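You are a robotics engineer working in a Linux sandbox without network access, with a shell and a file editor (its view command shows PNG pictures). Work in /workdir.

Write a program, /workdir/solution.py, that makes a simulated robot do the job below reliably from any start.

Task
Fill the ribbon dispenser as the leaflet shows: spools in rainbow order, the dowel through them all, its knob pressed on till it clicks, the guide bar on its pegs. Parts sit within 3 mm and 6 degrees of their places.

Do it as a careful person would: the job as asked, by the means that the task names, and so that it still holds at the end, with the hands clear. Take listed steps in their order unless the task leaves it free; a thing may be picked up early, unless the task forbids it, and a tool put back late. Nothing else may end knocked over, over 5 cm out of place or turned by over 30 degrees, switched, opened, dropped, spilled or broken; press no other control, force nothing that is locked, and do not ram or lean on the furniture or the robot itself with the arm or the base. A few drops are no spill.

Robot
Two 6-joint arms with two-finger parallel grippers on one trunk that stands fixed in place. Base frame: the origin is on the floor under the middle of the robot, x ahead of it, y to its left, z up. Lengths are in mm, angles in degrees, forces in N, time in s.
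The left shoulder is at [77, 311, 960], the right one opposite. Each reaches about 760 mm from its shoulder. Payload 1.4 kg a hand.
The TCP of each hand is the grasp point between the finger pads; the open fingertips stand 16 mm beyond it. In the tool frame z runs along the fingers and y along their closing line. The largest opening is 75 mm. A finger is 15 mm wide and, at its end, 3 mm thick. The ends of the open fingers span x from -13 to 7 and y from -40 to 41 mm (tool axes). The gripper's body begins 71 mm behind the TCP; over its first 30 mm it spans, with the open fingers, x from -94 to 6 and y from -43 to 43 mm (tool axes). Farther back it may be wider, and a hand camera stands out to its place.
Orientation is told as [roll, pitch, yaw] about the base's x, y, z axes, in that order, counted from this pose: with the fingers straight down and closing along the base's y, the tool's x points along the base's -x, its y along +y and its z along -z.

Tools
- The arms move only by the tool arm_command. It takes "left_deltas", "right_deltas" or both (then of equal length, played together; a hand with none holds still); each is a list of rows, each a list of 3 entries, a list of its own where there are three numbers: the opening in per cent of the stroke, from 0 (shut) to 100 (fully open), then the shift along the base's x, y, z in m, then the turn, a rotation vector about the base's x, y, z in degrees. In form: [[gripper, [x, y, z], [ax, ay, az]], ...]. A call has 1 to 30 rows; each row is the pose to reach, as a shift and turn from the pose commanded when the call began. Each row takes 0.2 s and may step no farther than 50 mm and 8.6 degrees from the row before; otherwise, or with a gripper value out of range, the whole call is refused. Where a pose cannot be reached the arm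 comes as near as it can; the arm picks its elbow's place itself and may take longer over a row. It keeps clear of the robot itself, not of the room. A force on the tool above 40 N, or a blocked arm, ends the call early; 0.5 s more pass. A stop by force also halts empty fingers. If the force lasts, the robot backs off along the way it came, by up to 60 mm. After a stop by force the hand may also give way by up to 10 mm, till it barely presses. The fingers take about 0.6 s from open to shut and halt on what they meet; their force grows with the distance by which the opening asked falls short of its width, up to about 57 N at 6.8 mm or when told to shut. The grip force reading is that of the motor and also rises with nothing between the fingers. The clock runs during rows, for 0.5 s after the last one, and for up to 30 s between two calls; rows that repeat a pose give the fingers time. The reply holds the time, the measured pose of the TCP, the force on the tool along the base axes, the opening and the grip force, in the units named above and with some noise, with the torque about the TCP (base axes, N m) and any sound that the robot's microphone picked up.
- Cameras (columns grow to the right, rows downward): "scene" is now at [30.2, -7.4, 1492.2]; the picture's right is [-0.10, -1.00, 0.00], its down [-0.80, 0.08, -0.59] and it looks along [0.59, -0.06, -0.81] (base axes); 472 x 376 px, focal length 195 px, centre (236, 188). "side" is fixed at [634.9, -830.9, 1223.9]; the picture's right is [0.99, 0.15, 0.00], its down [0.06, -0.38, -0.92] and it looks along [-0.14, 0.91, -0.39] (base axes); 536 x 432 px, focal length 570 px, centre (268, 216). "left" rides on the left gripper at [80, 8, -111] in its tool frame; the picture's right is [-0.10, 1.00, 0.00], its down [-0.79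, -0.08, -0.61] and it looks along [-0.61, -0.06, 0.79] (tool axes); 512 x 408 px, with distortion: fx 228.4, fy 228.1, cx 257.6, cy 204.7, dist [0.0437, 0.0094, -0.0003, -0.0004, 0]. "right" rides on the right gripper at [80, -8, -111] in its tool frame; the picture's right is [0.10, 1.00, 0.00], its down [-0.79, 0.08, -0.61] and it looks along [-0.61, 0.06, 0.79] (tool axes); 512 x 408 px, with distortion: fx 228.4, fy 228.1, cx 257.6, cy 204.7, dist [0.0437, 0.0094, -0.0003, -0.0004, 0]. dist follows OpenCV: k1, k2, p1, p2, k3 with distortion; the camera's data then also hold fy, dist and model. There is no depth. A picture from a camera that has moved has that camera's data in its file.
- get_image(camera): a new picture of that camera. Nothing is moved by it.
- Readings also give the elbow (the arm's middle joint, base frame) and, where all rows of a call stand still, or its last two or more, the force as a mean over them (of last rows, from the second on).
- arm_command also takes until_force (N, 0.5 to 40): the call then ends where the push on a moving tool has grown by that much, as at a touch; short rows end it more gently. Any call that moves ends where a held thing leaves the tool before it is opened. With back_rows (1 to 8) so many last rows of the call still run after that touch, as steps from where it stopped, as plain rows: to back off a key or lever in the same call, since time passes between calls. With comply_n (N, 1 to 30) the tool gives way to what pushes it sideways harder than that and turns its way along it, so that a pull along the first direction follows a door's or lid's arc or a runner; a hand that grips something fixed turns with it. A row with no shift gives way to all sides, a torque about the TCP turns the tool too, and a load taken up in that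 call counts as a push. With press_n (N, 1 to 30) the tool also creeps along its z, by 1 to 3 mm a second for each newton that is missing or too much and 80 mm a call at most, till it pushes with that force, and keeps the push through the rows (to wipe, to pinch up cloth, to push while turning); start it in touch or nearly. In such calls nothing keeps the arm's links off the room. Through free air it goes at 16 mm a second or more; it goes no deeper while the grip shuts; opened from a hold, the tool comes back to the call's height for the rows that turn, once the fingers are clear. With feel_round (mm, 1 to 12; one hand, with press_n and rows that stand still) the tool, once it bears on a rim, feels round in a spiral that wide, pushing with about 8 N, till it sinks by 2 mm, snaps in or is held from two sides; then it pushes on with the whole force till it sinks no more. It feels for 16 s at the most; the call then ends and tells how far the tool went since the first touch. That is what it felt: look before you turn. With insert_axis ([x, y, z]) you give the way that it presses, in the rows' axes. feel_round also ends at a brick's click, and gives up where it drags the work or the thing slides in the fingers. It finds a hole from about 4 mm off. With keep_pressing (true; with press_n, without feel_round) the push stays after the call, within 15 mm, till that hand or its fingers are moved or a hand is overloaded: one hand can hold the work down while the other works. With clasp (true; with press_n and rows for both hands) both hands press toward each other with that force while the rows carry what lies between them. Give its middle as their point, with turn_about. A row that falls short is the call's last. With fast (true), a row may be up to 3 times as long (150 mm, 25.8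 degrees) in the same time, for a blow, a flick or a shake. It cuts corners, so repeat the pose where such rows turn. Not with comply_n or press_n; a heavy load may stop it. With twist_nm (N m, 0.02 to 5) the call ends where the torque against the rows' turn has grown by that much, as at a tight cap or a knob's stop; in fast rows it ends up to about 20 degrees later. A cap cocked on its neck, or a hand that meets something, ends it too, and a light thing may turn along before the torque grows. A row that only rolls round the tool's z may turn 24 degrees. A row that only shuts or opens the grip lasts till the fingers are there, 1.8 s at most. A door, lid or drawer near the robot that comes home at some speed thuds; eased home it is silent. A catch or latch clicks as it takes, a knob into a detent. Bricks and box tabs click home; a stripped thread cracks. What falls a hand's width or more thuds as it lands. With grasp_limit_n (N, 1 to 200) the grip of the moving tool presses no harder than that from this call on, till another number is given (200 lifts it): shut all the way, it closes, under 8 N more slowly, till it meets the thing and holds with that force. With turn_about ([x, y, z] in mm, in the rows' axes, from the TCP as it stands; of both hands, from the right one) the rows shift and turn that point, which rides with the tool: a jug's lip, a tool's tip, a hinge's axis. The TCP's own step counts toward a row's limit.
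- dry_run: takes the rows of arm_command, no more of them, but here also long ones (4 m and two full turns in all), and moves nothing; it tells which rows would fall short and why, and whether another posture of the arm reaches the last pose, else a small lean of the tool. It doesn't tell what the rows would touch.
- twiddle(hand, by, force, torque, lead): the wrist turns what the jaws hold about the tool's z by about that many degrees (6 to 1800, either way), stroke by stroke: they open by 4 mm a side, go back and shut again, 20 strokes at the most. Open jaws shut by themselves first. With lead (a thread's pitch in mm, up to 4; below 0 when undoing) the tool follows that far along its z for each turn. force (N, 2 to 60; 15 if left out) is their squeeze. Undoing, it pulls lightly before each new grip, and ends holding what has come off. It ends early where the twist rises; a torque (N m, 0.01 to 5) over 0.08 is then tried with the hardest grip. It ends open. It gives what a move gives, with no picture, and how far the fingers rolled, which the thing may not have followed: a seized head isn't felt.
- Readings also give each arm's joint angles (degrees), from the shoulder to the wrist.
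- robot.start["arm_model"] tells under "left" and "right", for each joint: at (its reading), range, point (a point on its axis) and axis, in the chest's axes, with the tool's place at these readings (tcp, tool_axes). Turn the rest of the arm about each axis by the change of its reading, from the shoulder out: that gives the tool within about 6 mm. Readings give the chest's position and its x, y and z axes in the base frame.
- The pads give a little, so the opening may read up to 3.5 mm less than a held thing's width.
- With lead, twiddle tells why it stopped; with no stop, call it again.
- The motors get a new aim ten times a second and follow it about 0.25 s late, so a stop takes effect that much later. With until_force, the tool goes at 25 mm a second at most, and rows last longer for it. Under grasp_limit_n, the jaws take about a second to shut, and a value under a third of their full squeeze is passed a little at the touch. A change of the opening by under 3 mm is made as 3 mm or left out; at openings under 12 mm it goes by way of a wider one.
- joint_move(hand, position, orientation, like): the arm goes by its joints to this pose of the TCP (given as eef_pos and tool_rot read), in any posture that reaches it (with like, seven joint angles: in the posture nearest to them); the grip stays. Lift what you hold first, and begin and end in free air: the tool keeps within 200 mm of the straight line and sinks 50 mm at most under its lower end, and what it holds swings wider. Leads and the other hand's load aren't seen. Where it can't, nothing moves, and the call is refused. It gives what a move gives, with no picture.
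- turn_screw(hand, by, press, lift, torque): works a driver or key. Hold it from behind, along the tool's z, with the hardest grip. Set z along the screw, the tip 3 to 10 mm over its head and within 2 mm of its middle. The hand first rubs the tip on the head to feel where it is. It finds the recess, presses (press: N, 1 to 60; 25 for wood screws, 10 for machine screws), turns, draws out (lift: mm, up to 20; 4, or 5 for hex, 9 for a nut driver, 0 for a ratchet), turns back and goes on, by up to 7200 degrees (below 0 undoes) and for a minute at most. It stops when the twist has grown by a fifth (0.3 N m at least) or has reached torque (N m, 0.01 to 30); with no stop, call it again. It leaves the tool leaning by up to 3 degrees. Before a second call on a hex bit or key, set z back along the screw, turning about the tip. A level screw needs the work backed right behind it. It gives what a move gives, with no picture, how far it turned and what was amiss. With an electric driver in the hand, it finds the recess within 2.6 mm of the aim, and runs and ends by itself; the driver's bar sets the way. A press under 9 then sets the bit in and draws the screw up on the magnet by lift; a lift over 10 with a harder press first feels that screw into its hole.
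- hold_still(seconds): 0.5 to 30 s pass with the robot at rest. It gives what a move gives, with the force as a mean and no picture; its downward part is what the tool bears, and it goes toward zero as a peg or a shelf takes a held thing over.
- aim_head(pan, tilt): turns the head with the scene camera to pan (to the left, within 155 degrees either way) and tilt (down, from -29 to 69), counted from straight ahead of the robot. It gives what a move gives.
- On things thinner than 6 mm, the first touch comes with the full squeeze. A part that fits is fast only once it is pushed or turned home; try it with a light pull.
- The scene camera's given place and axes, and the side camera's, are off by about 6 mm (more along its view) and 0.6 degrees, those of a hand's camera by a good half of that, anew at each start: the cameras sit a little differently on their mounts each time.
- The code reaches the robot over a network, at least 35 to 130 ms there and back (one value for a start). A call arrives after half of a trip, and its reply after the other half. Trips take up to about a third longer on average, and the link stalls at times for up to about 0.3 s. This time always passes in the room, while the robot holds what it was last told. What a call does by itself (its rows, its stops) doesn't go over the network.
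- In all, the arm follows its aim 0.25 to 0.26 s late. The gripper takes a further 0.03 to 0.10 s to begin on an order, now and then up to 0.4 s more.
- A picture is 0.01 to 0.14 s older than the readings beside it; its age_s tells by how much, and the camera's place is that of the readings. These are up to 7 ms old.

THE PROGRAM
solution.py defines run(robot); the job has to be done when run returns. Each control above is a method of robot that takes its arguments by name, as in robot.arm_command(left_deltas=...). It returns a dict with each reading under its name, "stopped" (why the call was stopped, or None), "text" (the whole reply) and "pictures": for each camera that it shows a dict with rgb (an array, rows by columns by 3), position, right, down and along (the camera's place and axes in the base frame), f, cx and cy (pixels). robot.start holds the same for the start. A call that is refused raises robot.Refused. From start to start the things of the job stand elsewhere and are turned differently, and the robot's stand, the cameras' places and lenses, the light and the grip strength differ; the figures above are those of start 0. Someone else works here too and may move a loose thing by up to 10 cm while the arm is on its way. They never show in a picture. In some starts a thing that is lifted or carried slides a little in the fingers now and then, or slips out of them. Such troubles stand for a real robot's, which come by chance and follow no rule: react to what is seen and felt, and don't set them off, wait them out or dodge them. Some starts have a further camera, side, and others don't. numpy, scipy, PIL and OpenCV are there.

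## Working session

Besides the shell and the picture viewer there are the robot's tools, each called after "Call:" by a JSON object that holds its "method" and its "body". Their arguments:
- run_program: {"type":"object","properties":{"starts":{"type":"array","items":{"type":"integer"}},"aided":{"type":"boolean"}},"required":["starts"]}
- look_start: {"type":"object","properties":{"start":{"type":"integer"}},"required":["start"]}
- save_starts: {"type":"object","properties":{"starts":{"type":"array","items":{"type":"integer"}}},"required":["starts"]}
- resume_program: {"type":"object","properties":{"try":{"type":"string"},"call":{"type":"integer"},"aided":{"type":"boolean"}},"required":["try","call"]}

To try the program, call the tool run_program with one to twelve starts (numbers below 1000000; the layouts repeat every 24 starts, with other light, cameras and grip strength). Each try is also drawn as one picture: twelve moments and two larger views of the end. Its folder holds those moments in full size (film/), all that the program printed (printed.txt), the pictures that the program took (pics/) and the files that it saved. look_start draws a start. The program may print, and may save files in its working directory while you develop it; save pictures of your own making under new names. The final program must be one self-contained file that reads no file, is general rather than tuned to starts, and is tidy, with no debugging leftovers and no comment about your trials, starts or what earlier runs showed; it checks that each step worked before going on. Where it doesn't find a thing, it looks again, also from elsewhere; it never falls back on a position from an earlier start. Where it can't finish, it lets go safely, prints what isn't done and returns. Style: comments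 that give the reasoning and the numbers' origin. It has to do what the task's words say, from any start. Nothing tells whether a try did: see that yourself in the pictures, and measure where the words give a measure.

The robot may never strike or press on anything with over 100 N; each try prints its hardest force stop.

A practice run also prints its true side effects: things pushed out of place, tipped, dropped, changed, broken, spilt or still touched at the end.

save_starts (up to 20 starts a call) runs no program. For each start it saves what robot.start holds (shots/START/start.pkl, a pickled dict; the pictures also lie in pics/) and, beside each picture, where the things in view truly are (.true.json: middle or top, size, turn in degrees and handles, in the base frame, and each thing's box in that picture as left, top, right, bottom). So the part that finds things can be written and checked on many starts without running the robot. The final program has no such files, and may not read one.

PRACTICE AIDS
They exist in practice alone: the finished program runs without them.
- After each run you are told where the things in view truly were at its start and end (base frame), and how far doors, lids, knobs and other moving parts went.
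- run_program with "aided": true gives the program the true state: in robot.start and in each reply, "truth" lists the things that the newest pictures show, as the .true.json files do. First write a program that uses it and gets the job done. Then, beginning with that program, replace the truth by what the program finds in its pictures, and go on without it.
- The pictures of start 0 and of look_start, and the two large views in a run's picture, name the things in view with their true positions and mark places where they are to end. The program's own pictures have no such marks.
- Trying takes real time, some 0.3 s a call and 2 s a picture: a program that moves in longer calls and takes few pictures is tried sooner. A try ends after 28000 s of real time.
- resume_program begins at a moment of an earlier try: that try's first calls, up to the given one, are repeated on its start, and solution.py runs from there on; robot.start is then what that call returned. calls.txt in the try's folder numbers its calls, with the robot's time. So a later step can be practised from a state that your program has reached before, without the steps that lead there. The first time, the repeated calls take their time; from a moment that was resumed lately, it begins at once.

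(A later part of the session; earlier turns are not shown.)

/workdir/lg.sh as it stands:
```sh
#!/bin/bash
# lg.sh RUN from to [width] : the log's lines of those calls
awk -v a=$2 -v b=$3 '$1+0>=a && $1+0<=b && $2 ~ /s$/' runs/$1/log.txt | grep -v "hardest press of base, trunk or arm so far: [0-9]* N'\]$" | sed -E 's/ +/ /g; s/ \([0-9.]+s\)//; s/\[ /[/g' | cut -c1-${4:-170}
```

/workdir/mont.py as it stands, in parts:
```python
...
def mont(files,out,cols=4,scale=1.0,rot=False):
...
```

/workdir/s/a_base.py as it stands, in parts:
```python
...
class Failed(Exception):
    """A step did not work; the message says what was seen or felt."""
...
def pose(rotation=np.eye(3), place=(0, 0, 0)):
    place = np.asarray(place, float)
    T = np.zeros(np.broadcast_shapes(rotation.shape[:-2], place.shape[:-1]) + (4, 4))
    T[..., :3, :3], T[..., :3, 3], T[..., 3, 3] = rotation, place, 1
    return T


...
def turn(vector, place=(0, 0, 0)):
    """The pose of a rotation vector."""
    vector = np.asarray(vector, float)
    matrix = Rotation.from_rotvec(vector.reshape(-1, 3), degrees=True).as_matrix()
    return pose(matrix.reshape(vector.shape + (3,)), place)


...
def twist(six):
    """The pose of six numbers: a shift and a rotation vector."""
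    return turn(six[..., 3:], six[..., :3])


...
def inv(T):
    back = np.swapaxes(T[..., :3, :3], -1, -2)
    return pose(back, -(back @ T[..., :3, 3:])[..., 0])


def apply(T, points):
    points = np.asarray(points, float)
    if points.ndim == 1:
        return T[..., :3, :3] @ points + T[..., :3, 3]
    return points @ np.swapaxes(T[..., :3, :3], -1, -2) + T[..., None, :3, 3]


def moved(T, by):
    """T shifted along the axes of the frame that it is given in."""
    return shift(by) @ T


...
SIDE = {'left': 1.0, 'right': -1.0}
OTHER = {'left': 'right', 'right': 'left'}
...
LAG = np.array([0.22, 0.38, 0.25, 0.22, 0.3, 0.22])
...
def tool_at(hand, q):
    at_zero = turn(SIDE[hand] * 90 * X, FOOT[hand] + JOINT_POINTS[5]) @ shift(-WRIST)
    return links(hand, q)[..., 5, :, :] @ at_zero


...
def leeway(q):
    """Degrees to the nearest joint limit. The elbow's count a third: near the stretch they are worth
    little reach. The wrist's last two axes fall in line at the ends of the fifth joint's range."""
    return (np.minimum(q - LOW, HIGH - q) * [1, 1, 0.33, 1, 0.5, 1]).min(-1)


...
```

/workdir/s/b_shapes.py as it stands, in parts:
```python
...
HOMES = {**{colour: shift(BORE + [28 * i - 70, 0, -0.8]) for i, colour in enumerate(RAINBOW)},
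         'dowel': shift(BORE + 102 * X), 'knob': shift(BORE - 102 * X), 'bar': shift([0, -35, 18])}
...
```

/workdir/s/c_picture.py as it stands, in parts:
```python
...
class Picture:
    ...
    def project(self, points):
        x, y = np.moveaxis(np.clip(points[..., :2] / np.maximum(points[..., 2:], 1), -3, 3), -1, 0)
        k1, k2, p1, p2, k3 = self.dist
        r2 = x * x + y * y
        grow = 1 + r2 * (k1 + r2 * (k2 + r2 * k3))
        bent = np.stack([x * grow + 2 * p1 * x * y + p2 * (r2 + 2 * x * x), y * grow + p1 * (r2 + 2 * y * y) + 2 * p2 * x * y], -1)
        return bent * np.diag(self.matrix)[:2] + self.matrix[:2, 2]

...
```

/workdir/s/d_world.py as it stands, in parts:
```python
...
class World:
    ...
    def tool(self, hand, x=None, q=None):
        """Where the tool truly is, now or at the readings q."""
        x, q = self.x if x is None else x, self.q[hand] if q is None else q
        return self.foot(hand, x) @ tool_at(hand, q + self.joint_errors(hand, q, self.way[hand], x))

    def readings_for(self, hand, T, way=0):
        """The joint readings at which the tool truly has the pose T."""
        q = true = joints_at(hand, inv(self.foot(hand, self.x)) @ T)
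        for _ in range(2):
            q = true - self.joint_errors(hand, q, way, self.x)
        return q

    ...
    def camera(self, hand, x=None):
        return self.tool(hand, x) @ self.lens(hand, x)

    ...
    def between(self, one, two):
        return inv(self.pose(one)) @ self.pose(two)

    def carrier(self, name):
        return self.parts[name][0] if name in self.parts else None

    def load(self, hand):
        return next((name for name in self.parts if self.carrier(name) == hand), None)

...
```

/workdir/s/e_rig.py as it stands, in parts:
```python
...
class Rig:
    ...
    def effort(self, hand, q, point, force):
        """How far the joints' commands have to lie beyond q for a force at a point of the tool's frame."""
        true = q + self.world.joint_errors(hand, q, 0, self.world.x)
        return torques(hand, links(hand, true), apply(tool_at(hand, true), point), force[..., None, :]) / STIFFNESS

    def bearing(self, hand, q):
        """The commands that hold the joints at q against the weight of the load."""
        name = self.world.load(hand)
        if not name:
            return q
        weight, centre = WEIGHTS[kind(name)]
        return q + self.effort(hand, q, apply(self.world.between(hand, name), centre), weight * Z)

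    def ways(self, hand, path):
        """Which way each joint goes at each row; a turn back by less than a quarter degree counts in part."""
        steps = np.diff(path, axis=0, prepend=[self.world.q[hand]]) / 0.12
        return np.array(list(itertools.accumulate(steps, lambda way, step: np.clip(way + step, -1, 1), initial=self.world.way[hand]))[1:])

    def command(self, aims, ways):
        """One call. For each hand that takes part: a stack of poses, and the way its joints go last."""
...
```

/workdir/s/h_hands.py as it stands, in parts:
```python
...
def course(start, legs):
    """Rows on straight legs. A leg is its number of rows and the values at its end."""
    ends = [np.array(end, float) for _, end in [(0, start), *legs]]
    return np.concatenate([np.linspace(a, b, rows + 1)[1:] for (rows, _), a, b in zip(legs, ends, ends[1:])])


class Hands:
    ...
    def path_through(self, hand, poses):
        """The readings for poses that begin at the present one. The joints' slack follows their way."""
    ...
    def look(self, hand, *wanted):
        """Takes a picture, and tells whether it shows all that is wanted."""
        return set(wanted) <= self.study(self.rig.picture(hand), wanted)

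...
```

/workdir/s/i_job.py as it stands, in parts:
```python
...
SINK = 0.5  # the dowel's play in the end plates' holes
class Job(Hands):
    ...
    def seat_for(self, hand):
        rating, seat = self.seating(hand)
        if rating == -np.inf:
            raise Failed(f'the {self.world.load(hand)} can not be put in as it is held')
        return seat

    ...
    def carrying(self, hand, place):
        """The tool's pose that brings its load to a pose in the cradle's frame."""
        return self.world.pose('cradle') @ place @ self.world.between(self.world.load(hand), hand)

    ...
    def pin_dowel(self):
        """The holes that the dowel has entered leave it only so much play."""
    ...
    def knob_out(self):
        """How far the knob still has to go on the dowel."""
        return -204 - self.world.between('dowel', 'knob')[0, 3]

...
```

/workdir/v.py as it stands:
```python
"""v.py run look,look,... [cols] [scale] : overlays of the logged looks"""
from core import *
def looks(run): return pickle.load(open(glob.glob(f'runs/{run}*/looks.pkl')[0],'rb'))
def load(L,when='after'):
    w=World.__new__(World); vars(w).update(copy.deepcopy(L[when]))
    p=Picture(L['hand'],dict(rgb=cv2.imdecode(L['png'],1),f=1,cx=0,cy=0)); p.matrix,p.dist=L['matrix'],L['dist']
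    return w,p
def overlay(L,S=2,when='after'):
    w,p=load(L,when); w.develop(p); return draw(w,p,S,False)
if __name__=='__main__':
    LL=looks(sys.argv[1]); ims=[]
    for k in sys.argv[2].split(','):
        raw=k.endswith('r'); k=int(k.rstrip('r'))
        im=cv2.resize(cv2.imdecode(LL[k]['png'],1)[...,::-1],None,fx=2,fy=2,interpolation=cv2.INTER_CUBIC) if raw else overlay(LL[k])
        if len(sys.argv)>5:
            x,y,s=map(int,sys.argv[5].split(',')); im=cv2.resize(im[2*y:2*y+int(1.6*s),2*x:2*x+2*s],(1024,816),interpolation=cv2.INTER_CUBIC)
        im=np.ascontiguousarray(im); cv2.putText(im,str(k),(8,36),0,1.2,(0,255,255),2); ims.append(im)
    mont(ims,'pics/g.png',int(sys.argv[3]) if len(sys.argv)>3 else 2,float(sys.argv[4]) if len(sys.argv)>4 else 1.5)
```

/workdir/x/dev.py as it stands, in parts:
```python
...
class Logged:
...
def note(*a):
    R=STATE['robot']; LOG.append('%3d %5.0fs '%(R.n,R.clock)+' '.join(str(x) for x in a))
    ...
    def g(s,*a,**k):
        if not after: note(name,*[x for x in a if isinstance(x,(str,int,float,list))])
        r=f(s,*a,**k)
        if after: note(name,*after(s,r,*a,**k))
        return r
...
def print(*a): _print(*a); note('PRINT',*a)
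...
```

```bash
cd /workdir; ./lg.sh 016_start18 400 470 190 | grep -v "search \[\|park right\|squeeze left\|viewpoint"
```

```text
400 928s look#136 l ('knob', 'cradle') cra 0.91/120, red 0.80/30, ora 0.74/50, yel 0.80/20, kno 1.00/12
402 937s rub l stroke [0. 0.9 4.9] (0, 0.9, -0.9) knob at [-10.3 -0.6 0.8] TRUE [-10.2 0.7 0.8]
403 940s press l F 3.0 mv [0.5 -0.3 0.1] r F 3.0 mv [-0.2 0.4 0.8] out 11.4
405 947s rub l stroke [0. 0.9 4.9] (1.8, 2.7, -0.4) knob at [-9.8 -1.3 1.2] TRUE [-9.8 -0.7 0.8]
406 949s press l F 3.0 mv [0.8 -0.4 -0.2] r F 3.0 mv [-0. 0.1 0.1] out 11.0
408 957s rub l stroke [0. 0.9 4.9] (-1.8, -2.7, 0.4) knob at [-10. -1.2 0.2] TRUE [-10.2 0.7 -0.2]
409 959s press l F 3.0 mv [2.4 -1.8 0.7] r F 3.0 mv [-0.9 -0.1 0.4] out 8.8
410 960s slide l err [-1.6 -0.5 0.7] 0.5° F [0.1 -0.5 -1.2]
411 960s look#137 l ('knob', 'cradle') cra 0.92/117, red 0.76/34, ora 0.74/46, yel 0.81/21, kno 1.00/11
413 969s rub l stroke [0. -5.8 1.4] (0, 0.9, -0.9) knob at [-9.1 -1.3 0.9] TRUE [-11.2 -1.1 0.8]
414 971s press l F 3.0 mv [-0. -0.2 0.1] r F 3.0 mv [-1.5 -0.8 -0. ] out 11.5
416 979s rub l stroke [0. -5.8 1.4] (1.8, 2.7, -0.4) knob at [-8.9 -1.3 1.8] TRUE [-9. -1.2 1.8]
417 981s press l F 3.0 mv [0.2 -0.4 -0.2] r F 3.0 mv [-0.1 -0.2 -0.7] out 12.0
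419 988s rub l stroke [0. -5.8 1.4] (-1.8, -2.7, 0.4) knob at [-8.8 -1.8 1.7] TRUE [-9.5 -2.1 1.8]
420 991s press l F 3.0 mv [0. -0.4 0. ] r F 3.0 mv [-0.1 0.1 0.1] out 12.1
421 992s slide l err [-1.6 -1.5 -0.1] 0.4° F [1.1 -0.2 -0.2]
422 992s look#138 l ('knob', 'cradle') cra 0.94/117, red 0.78/36, ora 0.77/47, yel 0.88/16, kno 1.00/12
424 1001s rub l stroke [0. -1.7 -6.8] (0, 0.9, -0.9) knob at [-8.9 -1.9 1. ] TRUE [-9. -1.2 1.8]
425 1003s press l F 3.0 mv [-0.1 -0.4 0.2] r F 3.0 mv [-0.1 -0. -0. ] out 12.1
427 1011s rub l stroke [0. -1.7 -6.8] (1.8, 2.7, -0.4) knob at [-10. -0.3 1.7] TRUE [-10.2 0.7 1.8]
428 1013s press l F 3.0 mv [1.3 -0.6 0.2] r F 3.0 mv [0.3 0.2 -0.2] out 12.3
430 1020s rub l stroke [0. -1.7 -6.8] (-1.8, -2.7, 0.4) knob at [-10.4 -0.9 1.6] TRUE [-9.8 -0.7 1.8]
431 1023s press l F 3.0 mv [1.7 -0.7 0.7] r F 3.0 mv [0. -0.1 0. ] out 12.4
432 1024s slide l err [-0.7 -0.9 0.4] 0.4° F [-0.2 -0.8 -0.3]
433 1024s look#139 l ('knob', 'cradle') cra 0.94/119, red 0.81/37, ora 0.80/45, yel 0.76/17, kno 1.00/15
435 1033s rub l stroke [0. 7.8 -1.9] (0, 0.9, -0.9) knob at [-9.2 -2.3 0.7] TRUE [-10. -2.9 0.8]
436 1035s press l F 3.0 mv [1.7 -0.7 1.2] r F 3.0 mv [-0.2 -0.2 0.2] out 10.9
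438 1043s rub l stroke [0. 7.8 -1.9] (1.8, 2.7, -0.4) knob at [-9.1 -2.5 2.2] TRUE [-10. -2.9 1.8]
439 1045s press l F 3.0 mv [1.8 -0.9 0. ] r F 3.0 mv [-0.1 -0.2 -0.2] out 10.5
441 1052s rub l stroke [0. 7.8 -1.9] (-1.8, -2.7, 0.4) knob at [-9.3 -1.6 0.4] TRUE [-10.3 -1.6 0.8]
442 1054s press l F 3.0 mv [1.6 -0.5 1.2] r F 3.0 mv [-0.5 -0.1 0.2] out 10.1
443 1056s slide l err [-0.6 -0.7 -0.4] 0.2° F [0.2 -0.6 0.5]
444 1056s look#140 r ('cradle',) cra 0.92/75, gre 0.75/36, blu 0.82/61, pur 0.86/58, bar 0.84/81
444 1056s let_go right 30.5
445 1058s set_grip r 30.5 -> 30.2
447 1060s look#141 r ('dowel',) cra 0.97/68, gre 0.80/30, blu 0.90/48, pur 0.87/39, bar 0.93/84, dow 0.85/34
447 1060s PRINT knob: the knob did not find the tip
447 1060s seat_for knob held [0.8 -0. 9. ] axis [0.76 0. 0.65] seat [-102. 11. 37.]
447 1060s approach left cradle
449 1064s look#142 l ('cradle',) cra 0.88/74, red 0.81/27, ora 0.85/46, yel 0.79/14, kno 0.75/16
450 1067s slide l err [-0.1 -1.2 0.5] 0.2° F [0.4 0.8 0.8]
451 1067s look#143 l ('knob',) cra 0.82/74, red 0.91/23, ora 0.88/42, kno 1.00/12
453 1071s look#144 r ('cradle', 'knob') cra 0.89/210, red 0.81/72, ora 0.86/73, yel 0.95/60, gre 0.87/55, blu 0.88/59, pur 0.68/71, bar 0.82/49, dow 0.61/23 MISS knob
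453 1071s watch knob out -25.3 org [-0.4 0.5] tip [-0.4 0.5] sd [0.49 0.51 1.26] cradle [326.7 378.8] TRUE [-25.1 -1.1 0.8]
454 1071s look#145 r ('cradle', 'knob') cra 0.90/209, red 0.86/70 !16, ora 0.87/69, yel 0.90/62, gre 0.86/56, blu 0.88/59, pur 0.72/68, bar 0.85/53, dow 0.75/24 MISS knob
454 1071s watch knob out -25.3 org [-0.4 0.5] tip [-0.4 0.4] sd [0.49 0.52 1.26] cradle [326.7 378.8] TRUE [-25.1 -1.1 0.8]
455 1071s look#146 r ('cradle', 'knob') cra 0.90/209, red 0.85/73, ora 0.93/67, yel 0.94/62, gre 0.88/58, blu 0.87/60, pur 0.70/73, bar 0.77/53, dow 0.73/26, kno 0.70/10
455 1071s watch knob out -25.6 org [-0.1 1.1] tip [-0.2 1. ] sd [0.3 0.25 0.41] cradle [326.8 378.8] TRUE [-25.1 -1.1 0.8]
455 1071s take_head ['right'] [] 20.0
455 1071s close_on right dowel 22
455 1071s approach right dowel
457 1080s look#147 r ('dowel',) cra 0.97/72, gre 0.77/31, blu 0.77/52, pur 0.87/38, bar 0.84/69, dow 0.93/30
458 1082s slide r err [1.4 -1.7 -2.4] 0.9° F [-1.5 -0.6 -0.4]
459 1082s look#148 r ('dowel',) cra 0.95/73, gre 0.76/29, blu 0.73/55, pur 0.80/50, bar 0.83/70, dow 0.84/32
460 1085s slide r err [0.8 -0.4 -1.2] 0.6° F [-1.7 -2.6 1.1]
461 1086s set_grip r 0 -> 20.5
462 1086s look#149 r ('cradle',) cra 0.94/83, gre 0.77/35, blu 0.84/67, pur 0.79/61, bar 0.78/73
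463 1086s look#150 l ('knob',) cra 0.84/76, red 0.87/23, ora 0.88/42, kno 1.00/13
464 1089s slide l err [-0.8 -2.4 -0.9] 0.6° F [-0.5 0.4 -0.3]
465 1089s look#151 l ('knob', 'cradle') cra 0.84/80, red 0.81/27, ora 0.88/42, yel 0.81/21, kno 1.00/10
467 1098s rub l stroke [0. 1.7 4.7] (0, 0.9, -0.9) knob at [-9.6 -1.8 0.8] TRUE [-9.5 -2.1 0.8]
468 1100s press l F 3.0 mv [1. -0.1 0.5] r F 3.0 mv [0.4 0.3 0.1] out 12.6
470 1108s rub l stroke [0. 1.7 4.7] (1.8, 2.7, -0.4) knob at [-9.7 -1.2 0.8] TRUE [-9. -1.2 0.8]
```

```bash
cd /workdir; export OMP_NUM_THREADS=1; python3 v.py 016_start18 127r,128r,130r,136r,131r,146r 3 1.0 146,90,220
```

```text
(no output)
```

View /workdir/pics/g.png

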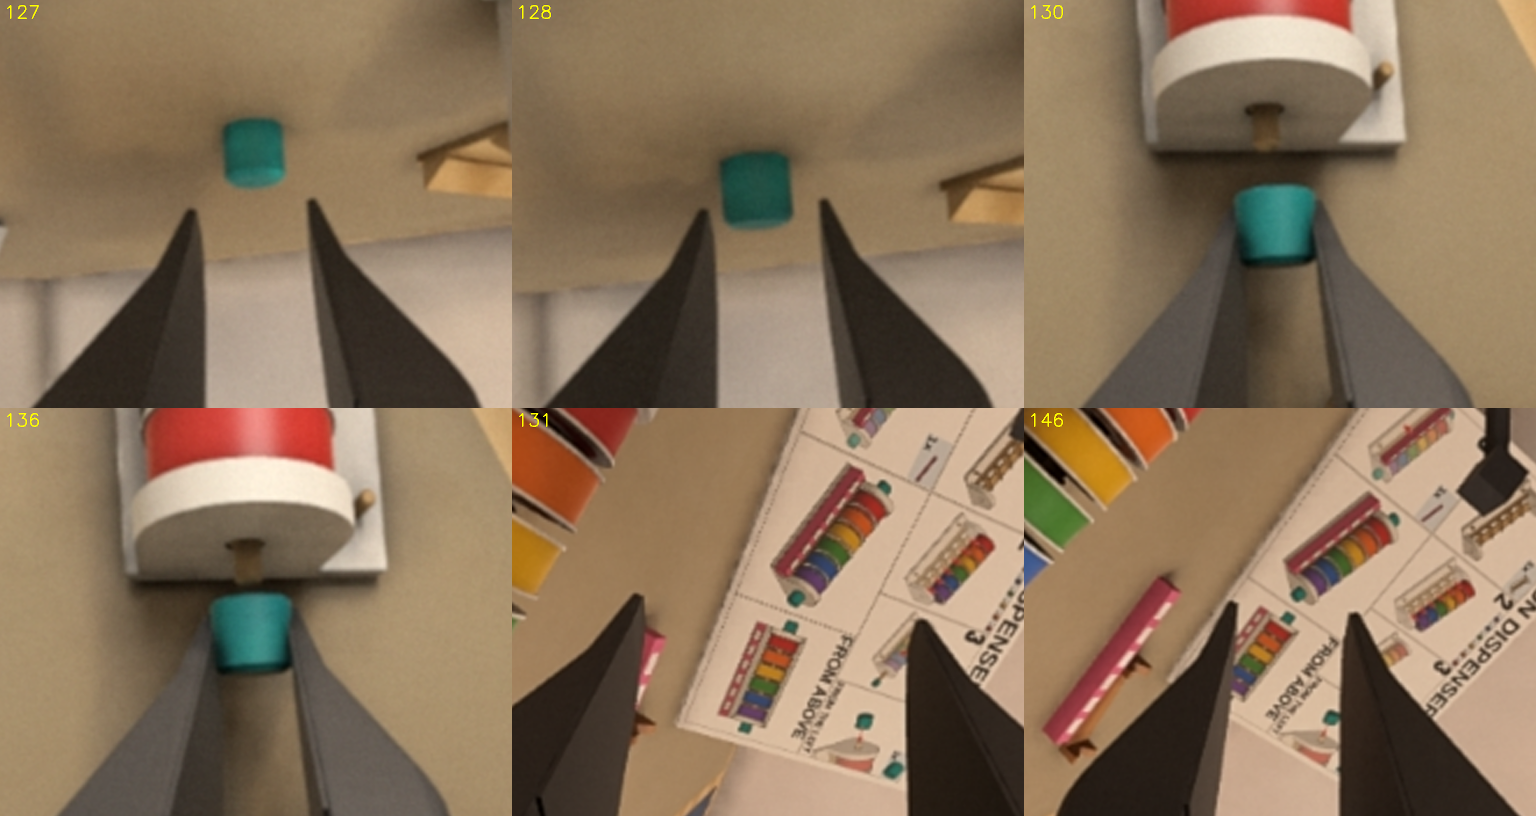

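```bash
cd /workdir; grep -n "CHECKPOINT" runs/016_start2/log.txt | cut -c1-150; grep -h "rub l\|rub r\|press " runs/016_start2/log.txt | sed -E 's/ +/ /g' | cut -c1-170; ls runs | tr '\n' ' '; for r in runs/01[1-5]*; do echo $r; grep -h "rub . stroke.*knob\|press l\|press r" $r/log.txt | sed -E 's/ +/ /g' | cut -c1-150 | head -8; done
```

```text
158:113   251s CHECKPOINT spools
273:187   422s CHECKPOINT dowel
376:261   578s CHECKPOINT knob
473:333   756s CHECKPOINT bar
480:336   767s CHECKPOINT end
145 310s rub l stroke [ 0. -3.2 6.2] (0, 1.8, -1.8) dowel at [192.7 0.6 -1.9] TRUE [193.3 1.3 -0.2]
250 553s rub l stroke [ 0. -2.6 4.3] (0, 0.9, -0.9) knob at [-10.5 0. -0.4] TRUE [-10.8 0.6 -0.2]
251 555s press l F 3.0 mv [ 2.9 -1.9 1.1] r F 3.0 mv [ 0.7 -0.7 0.2] out 9.0
253 563s rub l stroke [ 0. -2.6 4.3] (1.8, 2.7, -0.4) knob at [-9.3 -2.6 -0.2] TRUE [-7.7 1.4 -0.2]
254 565s press l F 3.0 mv [ 3.2 -2.2 0.5] r F 3.0 mv [-0.5 -0.8 0.2] out 6.9
255 570s press l F 20.0 mv [ 1.7 -1.6 0.6] r F 20.0 mv [ 0.3 -2.2 0.7] out 5.5
003_start2 004_start0 005_start0 006_start0 007_start0 008_start0 009_start1 009_start16 009_start19 009_start2 009_start3 009_start4 009_start5 009_start6 009_start8 009_start9 010_start0 010_start1 010_start3 011_start0 012_start0 013_start0 013_start1 013_start3 014_start18 014_start2 014_start8 015_start18 016_start18 016_start2 016_start8 runs/011_start0
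runs/012_start0
runs/013_start0
runs/013_start1
runs/013_start3
runs/014_start18
473 1073s press l F 3.0 read 1.7 off 5 r F 3.0 read 2.4 off 17 out -0.7
474 1074s press l F 5.5 read 3.2 off 14 r F 5.5 read 3.3 off 34 out -2.4
475 1076s press l F 8.0 read 5.6 off 22 r F 8.0 read 6.5 off 50 out -4.2
476 1078s press l F 10.5 read 8.8 off 30 r F 10.5 read 9.2 off 67 out -5.9
477 1080s press l F 13.0 read 3.3 off 4 r F 13.0 read 2.0 off 2 out 1.6
566 1268s press l F 3.0 read 2.5 off 8 r F 3.0 read 3.9 off 20 out 1.8
567 1270s press l F 5.5 read 3.6 off 15 r F 5.5 read 3.1 off 36 out -1.7
568 1271s press l F 8.0 read 5.7 off 23 r F 8.0 read 4.0 off 53 out -3.8
runs/014_start2
runs/014_start8
runs/015_start18
```

```bash
cd /workdir; python3 - <<'E'
import json,glob
for s in range(24):
    for f in sorted(glob.glob(f'shots/{s}/pics/*.true.json')):
        d=json.load(open(f)); d=d if isinstance(d,list) else d.get('things',d)
        k=[t for t in d if t['name']=='end knob']
        if k: print(s,{a:b for a,b in k[0].items() if a not in('box','name')}); break
E
```

```text
0 {'centre': [599.0, 302.0, 750.0], 'size': [22.0, 22.0, 20.0], 'yaw': 172.0, 'tilt': 0, 'foot_top_z': [740.0, 760.0]}
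1 {'centre': [597.0, 491.0, 750.0], 'size': [22.0, 22.0, 20.0], 'yaw': -51.0, 'tilt': 0, 'foot_top_z': [740.0, 760.0]}
2 {'centre': [125.0, 681.0, 750.0], 'size': [22.0, 22.0, 20.0], 'yaw': -164.0, 'tilt': 0, 'foot_top_z': [740.0, 760.0]}
3 {'centre': [726.0, 312.0, 750.0], 'size': [22.0, 22.0, 20.0], 'yaw': -67.0, 'tilt': 0, 'foot_top_z': [740.0, 760.0]}
4 {'centre': [328.0, 601.0, 750.0], 'size': [22.0, 22.0, 20.0], 'yaw': -140.0, 'tilt': 0, 'foot_top_z': [740.0, 760.0]}
5 {'centre': [542.0, 295.0, 750.0], 'size': [22.0, 22.0, 20.0], 'yaw': -139.0, 'tilt': 0, 'foot_top_z': [740.0, 760.0]}
6 {'centre': [290.0, 579.0, 750.0], 'size': [22.0, 22.0, 20.0], 'yaw': 21.0, 'tilt': 0, 'foot_top_z': [740.0, 760.0]}
7 {'centre': [281.0, 570.0, 750.0], 'size': [22.0, 22.0, 20.0], 'yaw': 147.0, 'tilt': 0, 'foot_top_z': [740.0, 760.0]}
8 {'centre': [374.0, 178.0, 750.0], 'size': [22.0, 22.0, 20.0], 'yaw': -99.0, 'tilt': 0, 'foot_top_z': [740.0, 760.0]}
9 {'centre': [379.0, 421.0, 750.0], 'size': [22.0, 22.0, 20.0], 'yaw': -109.0, 'tilt': 0, 'foot_top_z': [740.0, 760.0]}
10 {'centre': [584.0, 356.0, 750.0], 'size': [22.0, 22.0, 20.0], 'yaw': 57.0, 'tilt': 0, 'foot_top_z': [740.0, 760.0]}
11 {'centre': [525.0, 512.0, 750.0], 'size': [22.0, 22.0, 20.0], 'yaw': 3.0, 'tilt': 0, 'foot_top_z': [740.0, 760.0]}
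12 {'centre': [303.0, 424.0, 750.0], 'size': [22.0, 22.0, 20.0], 'yaw': 32.0, 'tilt': 0, 'foot_top_z': [740.0, 760.0]}
13 {'centre': [506.0, 415.0, 750.0], 'size': [22.0, 22.0, 20.0], 'yaw': 4.0, 'tilt': 0, 'foot_top_z': [740.0, 760.0]}
14 {'centre': [522.0, 329.0, 750.0], 'size': [22.0, 22.0, 20.0], 'yaw': 89.0, 'tilt': 0, 'foot_top_z': [740.0, 760.0]}
15 {'centre': [495.0, 412.0, 750.0], 'size': [22.0, 22.0, 20.0], 'yaw': 65.0, 'tilt': 0, 'foot_top_z': [740.0, 760.0]}
16 {'centre': [211.0, 550.0, 750.0], 'size': [22.0, 22.0, 20.0], 'yaw': 97.0, 'tilt': 0, 'foot_top_z': [740.0, 760.0]}
17 {'centre': [219.0, 619.0, 750.0], 'size': [22.0, 22.0, 20.0], 'yaw': 116.0, 'tilt': 0, 'foot_top_z': [740.0, 760.0]}
18 {'centre': [327.0, 576.0, 750.0], 'size': [22.0, 22.0, 20.0], 'yaw': -27.0, 'tilt': 0, 'foot_top_z': [740.0, 760.0]}
19 {'centre': [351.0, 275.0, 750.0], 'size': [22.0, 22.0, 20.0], 'yaw': 176.0, 'tilt': 0, 'foot_top_z': [740.0, 760.0]}
20 {'centre': [366.0, 441.0, 750.0], 'size': [22.0, 22.0, 20.0], 'yaw': -62.0, 'tilt': 0, 'foot_top_z': [740.0, 760.0]}
21 {'centre': [505.0, 228.0, 750.0], 'size': [22.0, 22.0, 20.0], 'yaw': -55.0, 'tilt': 0, 'foot_top_z': [740.0, 760.0]}
22 {'centre': [578.0, 453.0, 750.0], 'size': [22.0, 22.0, 20.0], 'yaw': 139.0, 'tilt': 0, 'foot_top_z': [740.0, 760.0]}
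23 {'centre': [316.0, 600.0, 750.0], 'size': [22.0, 22.0, 20.0], 'yaw': -39.0, 'tilt': 0, 'foot_top_z': [740.0, 760.0]}
```

```bash
cd /workdir; export OMP_NUM_THREADS=1; cat > /tmp/q.py <<'E'
from v import *
ims=[]
for run,ks in (('016_start18',None),('016_start2',None),('014_start18',None)):
    LL=looks(run)
    for k,L in enumerate(LL):
        w,p=load(L)
        if w.carrier('knob') in SIDE and w.carrier('knob')!=L['hand'] and 'knob' in L['wanted']:
            c=apply(inv(w.camera(L['hand'])),apply(w.pose('knob'),10*X)); uv=p.project(c[None])[0]
            if not(20<uv[0]<490 and 20<uv[1]<388): continue
            im=cv2.imdecode(L['png'],1)[...,::-1]; s=int(30*228/c[2])
            crop=cv2.getRectSubPix(np.ascontiguousarray(im),(2*s,2*s),tuple(map(float,uv)))
            crop=cv2.resize(crop,(400,400),interpolation=cv2.INTER_CUBIC); crop=(255*(crop/255)**0.7).astype(np.uint8)
            cv2.putText(crop,f'{run[:3]}{run[9:]} {k} d{c[2]:.0f}',(5,20),0,.6,(0,255,255),1); ims.append(crop)
print(len(ims)); mont(ims[:12],'pics/g.png',4,1)
E
python3 - < /tmp/q.py
```

```text
24
```

View /workdir/pics/g.png

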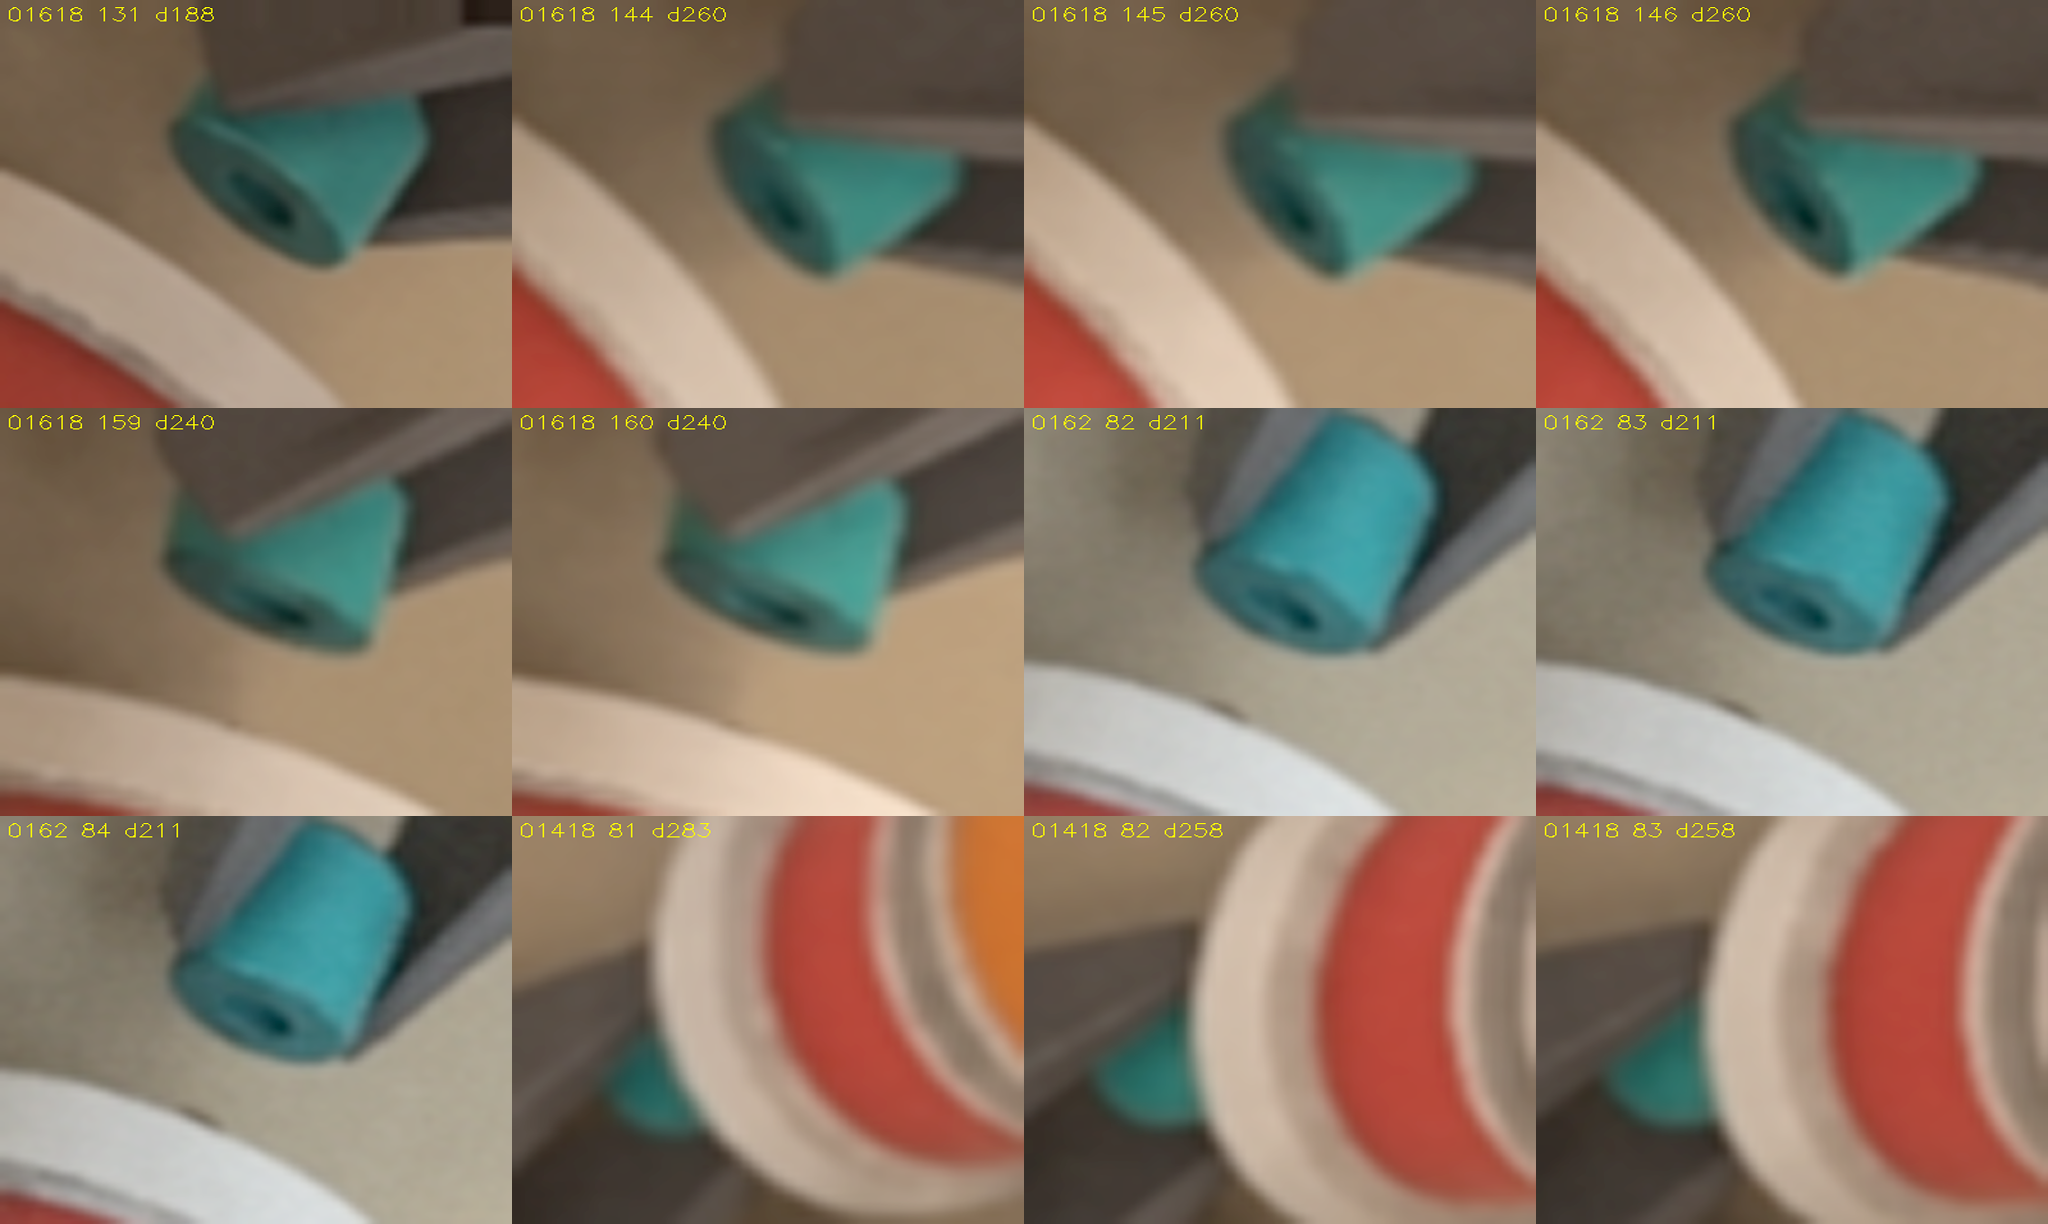

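```bash
cd /workdir; export OMP_NUM_THREADS=1; cat mkcp.py build.py; cat > x/hook.py <<'E'
def feel(job,hand,touching,point,rows):
    w,rig=job.world,job.rig; axes=w.pose('cradle')[:3,:3]; other=OTHER[hand]
    point=apply(w.between(hand,w.load(hand)),point); frame=pose(axes,apply(touching,point))
    for i in range(0,len(rows),29):
        part=rows[i:i+29]; part=part[[*range(len(part)),-1]]
        path=job.path_through(hand,frame@twist(part[:,:6])@inv(frame)@touching); ways=rig.ways(hand,path)
        F=np.outer(part[:,6],axes[:,0]); rest=STATE['rest']
        r=rig.command({hand:tool_at(hand,rig.bearing(hand,path)+LAG*ways+rig.effort(hand,path,point,F)),other:tool_at(other,rest+rig.effort(other,rest,0*Z,-F))},{hand:ways[-1]})
        if r: raise Failed(r)
def depth(job,tag):
    w=job.world; t=STATE['robot'].truth; C=turn(t['cradle']['yaw']*Z,[*t['cradle']['centre'][:2],740])
    k=apply(inv(C),t['knob']['centre'])-HOMES['knob'][:3,3]; d=apply(inv(C),t['dowel']['centre'])-HOMES['dowel'][:3,3]+98*X
    D=w.between('cradle','knob')
    note('   ',tag,'true out %.1f'%(d[0]-k[0]),'knob',k.round(1),'dowel',d.round(1),'| read out %.1f'%job.knob_out(),'face',(apply(D,10*X)-HOMES['knob'][:3,3]-10*X).round(1),'axis',np.degrees(D[1:3,0]).round(1))
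    return d[0]-k[0]
def experiment(job,robot):
    w,rig=job.world,job.rig; hand,other='left','right'; seat=job.seat_for(hand)
    def goal(out,y=0,z=0): return job.carrying(hand,moved(seat,[-out,y,z-SINK]))
    job.look(other,'cradle'); job.look(hand,'knob'); STATE['rest']=w.q[other].copy(); face=10*X
    def wobble(n,per,amp,x,F):
        ph=np.arange(n)*2*np.pi/per; return np.c_[x+0*ph,0*ph,0*ph,0*ph,amp*np.cos(ph),amp*np.sin(ph),F+0*ph]
    trials=[('hook',15,0,0),('hook',15,1.5,0),('hook',15,-1.5,0),('hook',15,3,0),('hook',15,-3,0),('hook',15,0,2),('hook',15,0,-2),
            ('zig',15,3,0),('zig',15,-3,0),('wob',8,0,0),('wob',8,2,0),('wob',8,-2,0),('wob',8,0,2)]
    for what,tilt,dy,dz in trials:
        note('TRIAL',what,tilt,dy,dz); T=goal(12,dy,dz); o=[-6,0,0,0,0,0,0]
        if what=='wob':
            feel(job,hand,T,face,course(o,[(4,[-3,0,0,0,tilt,0,0]),(3,[0,0,0,0,tilt,0,1.2])]))
            feel(job,hand,T,face,wobble(29,14,np.linspace(tilt,4,29),0,1.2)); depth(job,'wobbled')
        else:
            feel(job,hand,T,face,course(o,[(6,[-4,0,4,0,tilt,0,0]),(4,[0,0,4,0,tilt,0,1.2])])); depth(job,'touch')
            rows=course([0,0,4,0,tilt,0,1.2],[(12 if what=='zig' else 8,[1,0,-4,0,tilt,0,1.2])])
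            if what=='zig': rows[:,1]+=2.5*np.sin(np.arange(1,13)*np.pi/3)
            feel(job,hand,T,face,rows); depth(job,'dragged')
            feel(job,hand,T,face,course(rows[-1],[(7,[2,0,-2,0,0,0,1.5])])); depth(job,'upright')
        feel(job,hand,T,face,np.vstack([wobble(16,8,np.linspace(3,1,16),np.linspace(3,6,16),np.linspace(1.5,3,16)),course([6,0,0,0,0,0,3],[(3,[6,0,0,0,0,0,0])])]))
        out=depth(job,'pressed')
        job.look(hand,'knob','cradle'); job.look(other,'cradle'); depth(job,'looked')
        if out<10: feel(job,hand,T,face,wobble(16,8,1.5,np.linspace(5,-6,16),-np.minimum(np.arange(16)[::-1]/4,1)))
        feel(job,hand,goal(12),face,course(o,[(5,o)])); depth(job,'back')
        job.look(hand,'knob','cradle'); job.pin_dowel()
E
python3 mkcp.py 016_start18 136; python3 build.py x/hook.py /tmp/cp.pkl; cat > /tmp/q.py <<'E'
from v import *
L=looks('016_start18')[136]; w,p=load(L); C=w.pose('cradle')
for t in (-15,0,8,15,25):
  for s in (0,8,-8):
    f=pose(C[:3,:3],apply(w.pose('knob'),10*X)); T=f@turn([0,t,s])@inv(f)@w.tool('left'); print(t,s,leeway(w.readings_for('left',T)).round(1),end=' | ')
  print()
print(w.between('cradle','left').round(2))
E
python3 - < /tmp/q.py
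```

```text
"""mkcp.py RUN LOOK : a checkpoint at a logged look -> /tmp/cp.pkl"""
from v import *
d=glob.glob(f'runs/{sys.argv[1]}*/')[0]; L=looks(sys.argv[1])[int(sys.argv[2])]; n=L['n']; st=pickle.load(open(d+'cp_end.pkl','rb'))
st['world']=L['after']; st['n']=n
if 'rig' in L: st['rig'].update(L['rig']); st['job'].update(L['job'])
else:
    for m in pickle.load(open(d+'moves.pkl','rb')):
        if m['n']<=n: st['rig']['aim'][m['hand']]=tool_at(m['hand'],m['cmd'])
    for k,f,kw,r in pickle.load(open(d+'log.pkl','rb')):
        for h in SIDE:
            if k<=n and h+'_deltas' in kw: st['rig']['grip'][h]=kw[h+'_deltas'][-1][0]*0.75
    st['rig']['adrift']=dict.fromkeys(SIDE,0)
pickle.dump(st,open('/tmp/cp.pkl','wb')); print(n,st['rig']['grip'])
import glob,sys,zlib,base64
args=sys.argv[1:]; cp=[a for a in args if a.endswith('.pkl')]; extra=[a for a in args if a.endswith('.py')]
src=''.join(open(f).read() for f in sorted(glob.glob('/workdir/s/[a-y]_*.py')))
if extra:
    src+=''.join('\n\n'+open(f).read() for f in ['/workdir/x/dev.py']+extra)
    src+='\nRESUME=%r\n'%(base64.b85encode(zlib.compress(open(cp[0],'rb').read())) if cp else None)
    if cp:
        import pickle; print('resume at call',pickle.load(open(cp[0],'rb'))['n'])
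else: src+=open('/workdir/s/z_run.py').read()
open('/workdir/solution.py','w').write(src.rstrip('\n')+'\n'); compile(src,'solution.py','exec'); print(src.count('\n'),'lines')
400 {'left': 0, 'right': 0}
resume at call 400
2445 lines
-15 0 10.8 | -15 8 17.0 | -15 -8 5.3 | 
0 0 23.7 | 0 8 24.2 | 0 -8 18.4 | 
8 0 24.6 | 8 8 22.6 | 8 -8 24.2 | 
15 0 23.3 | 15 8 21.3 | 15 -8 25.1 | 
25 0 21.6 | 25 8 19.7 | 25 -8 23.3 | 
[[   0.74    0.01    0.67 -123.87]
 [   0.18   -0.97   -0.19   12.12]
 [   0.64    0.26   -0.72   43.25]
 [   0.      0.      0.      1.  ]]
```

Call:
{"method": "resume_program", "body": {"try": "016_start18", "call": 400, "aided": true}}

```text
start 18: the program ran to its end; ended at 1181 s after 110 calls; force stops 0; side effects: rd rod is still touched; rd knob is still touched; picture: runs/017_start18/film.png
truly, at the start (base frame, mm): dispenser cradle middle [427.0, 458.0, 773.0], turned -26.0 degrees; red satin spool middle [617.0, 260.0, 774.0], turned -135.0 degrees; orange satin spool middle [109.0, 551.0, 774.0], turned -90.0 degrees; yellow satin spool middle [217.0, 551.0, 774.0], turned 90.0 degrees; green satin spool middle [580.0, 299.0, 774.0], turned 44.0 degrees; blue satin spool middle [163.0, 551.0, 774.0], turned -90.0 degrees; purple satin spool middle [655.0, 222.0, 774.0], turned 44.0 degrees; spool dowel middle [669.0, 424.0, 759.0], turned -7.0 degrees; guide bar middle [261.0, 438.0, 750.0], turned -7.0 degrees; end knob middle [327.0, 576.0, 750.0], turned -27.0 degrees; spool holder middle [163.0, 551.0, 749.0], turned 0.0 degrees; spool holder middle [617.0, 260.0, 749.0], turned -46.0 degrees
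truly, at the end (base frame, mm): dispenser cradle middle [333.0, 381.0, 773.0], turned -59.0 degrees; red satin spool middle [306.0, 447.0, 777.0], turned -149.0 degrees; orange satin spool middle [321.0, 423.0, 777.0], turned -149.0 degrees; yellow satin spool middle [335.0, 399.0, 777.0], turned -149.0 degrees; green satin spool middle [350.0, 374.0, 777.0], turned -149.0 degrees; blue satin spool middle [364.0, 350.0, 777.0], turned -149.0 degrees; purple satin spool middle [379.0, 327.0, 777.0], turned 31.0 degrees; spool dowel middle [348.0, 378.0, 776.0], turned 31.0 degrees; guide bar middle [594.0, 431.0, 750.0], turned 136.0 degrees; end knob middle [281.0, 490.0, 776.0], turned 24.0 degrees; spool holder middle [183.0, 553.0, 749.0], turned -7.0 degrees; spool holder middle [623.0, 257.0, 749.0], turned -48.0 degrees; dowel rest middle [671.0, 422.0, 751.0], turned -34.0 degrees; ribbon dispenser leaflet middle [606.0, 715.0, 873.0], turned -37.0 degrees
real 2288s, 41 looks, 510 calls
```

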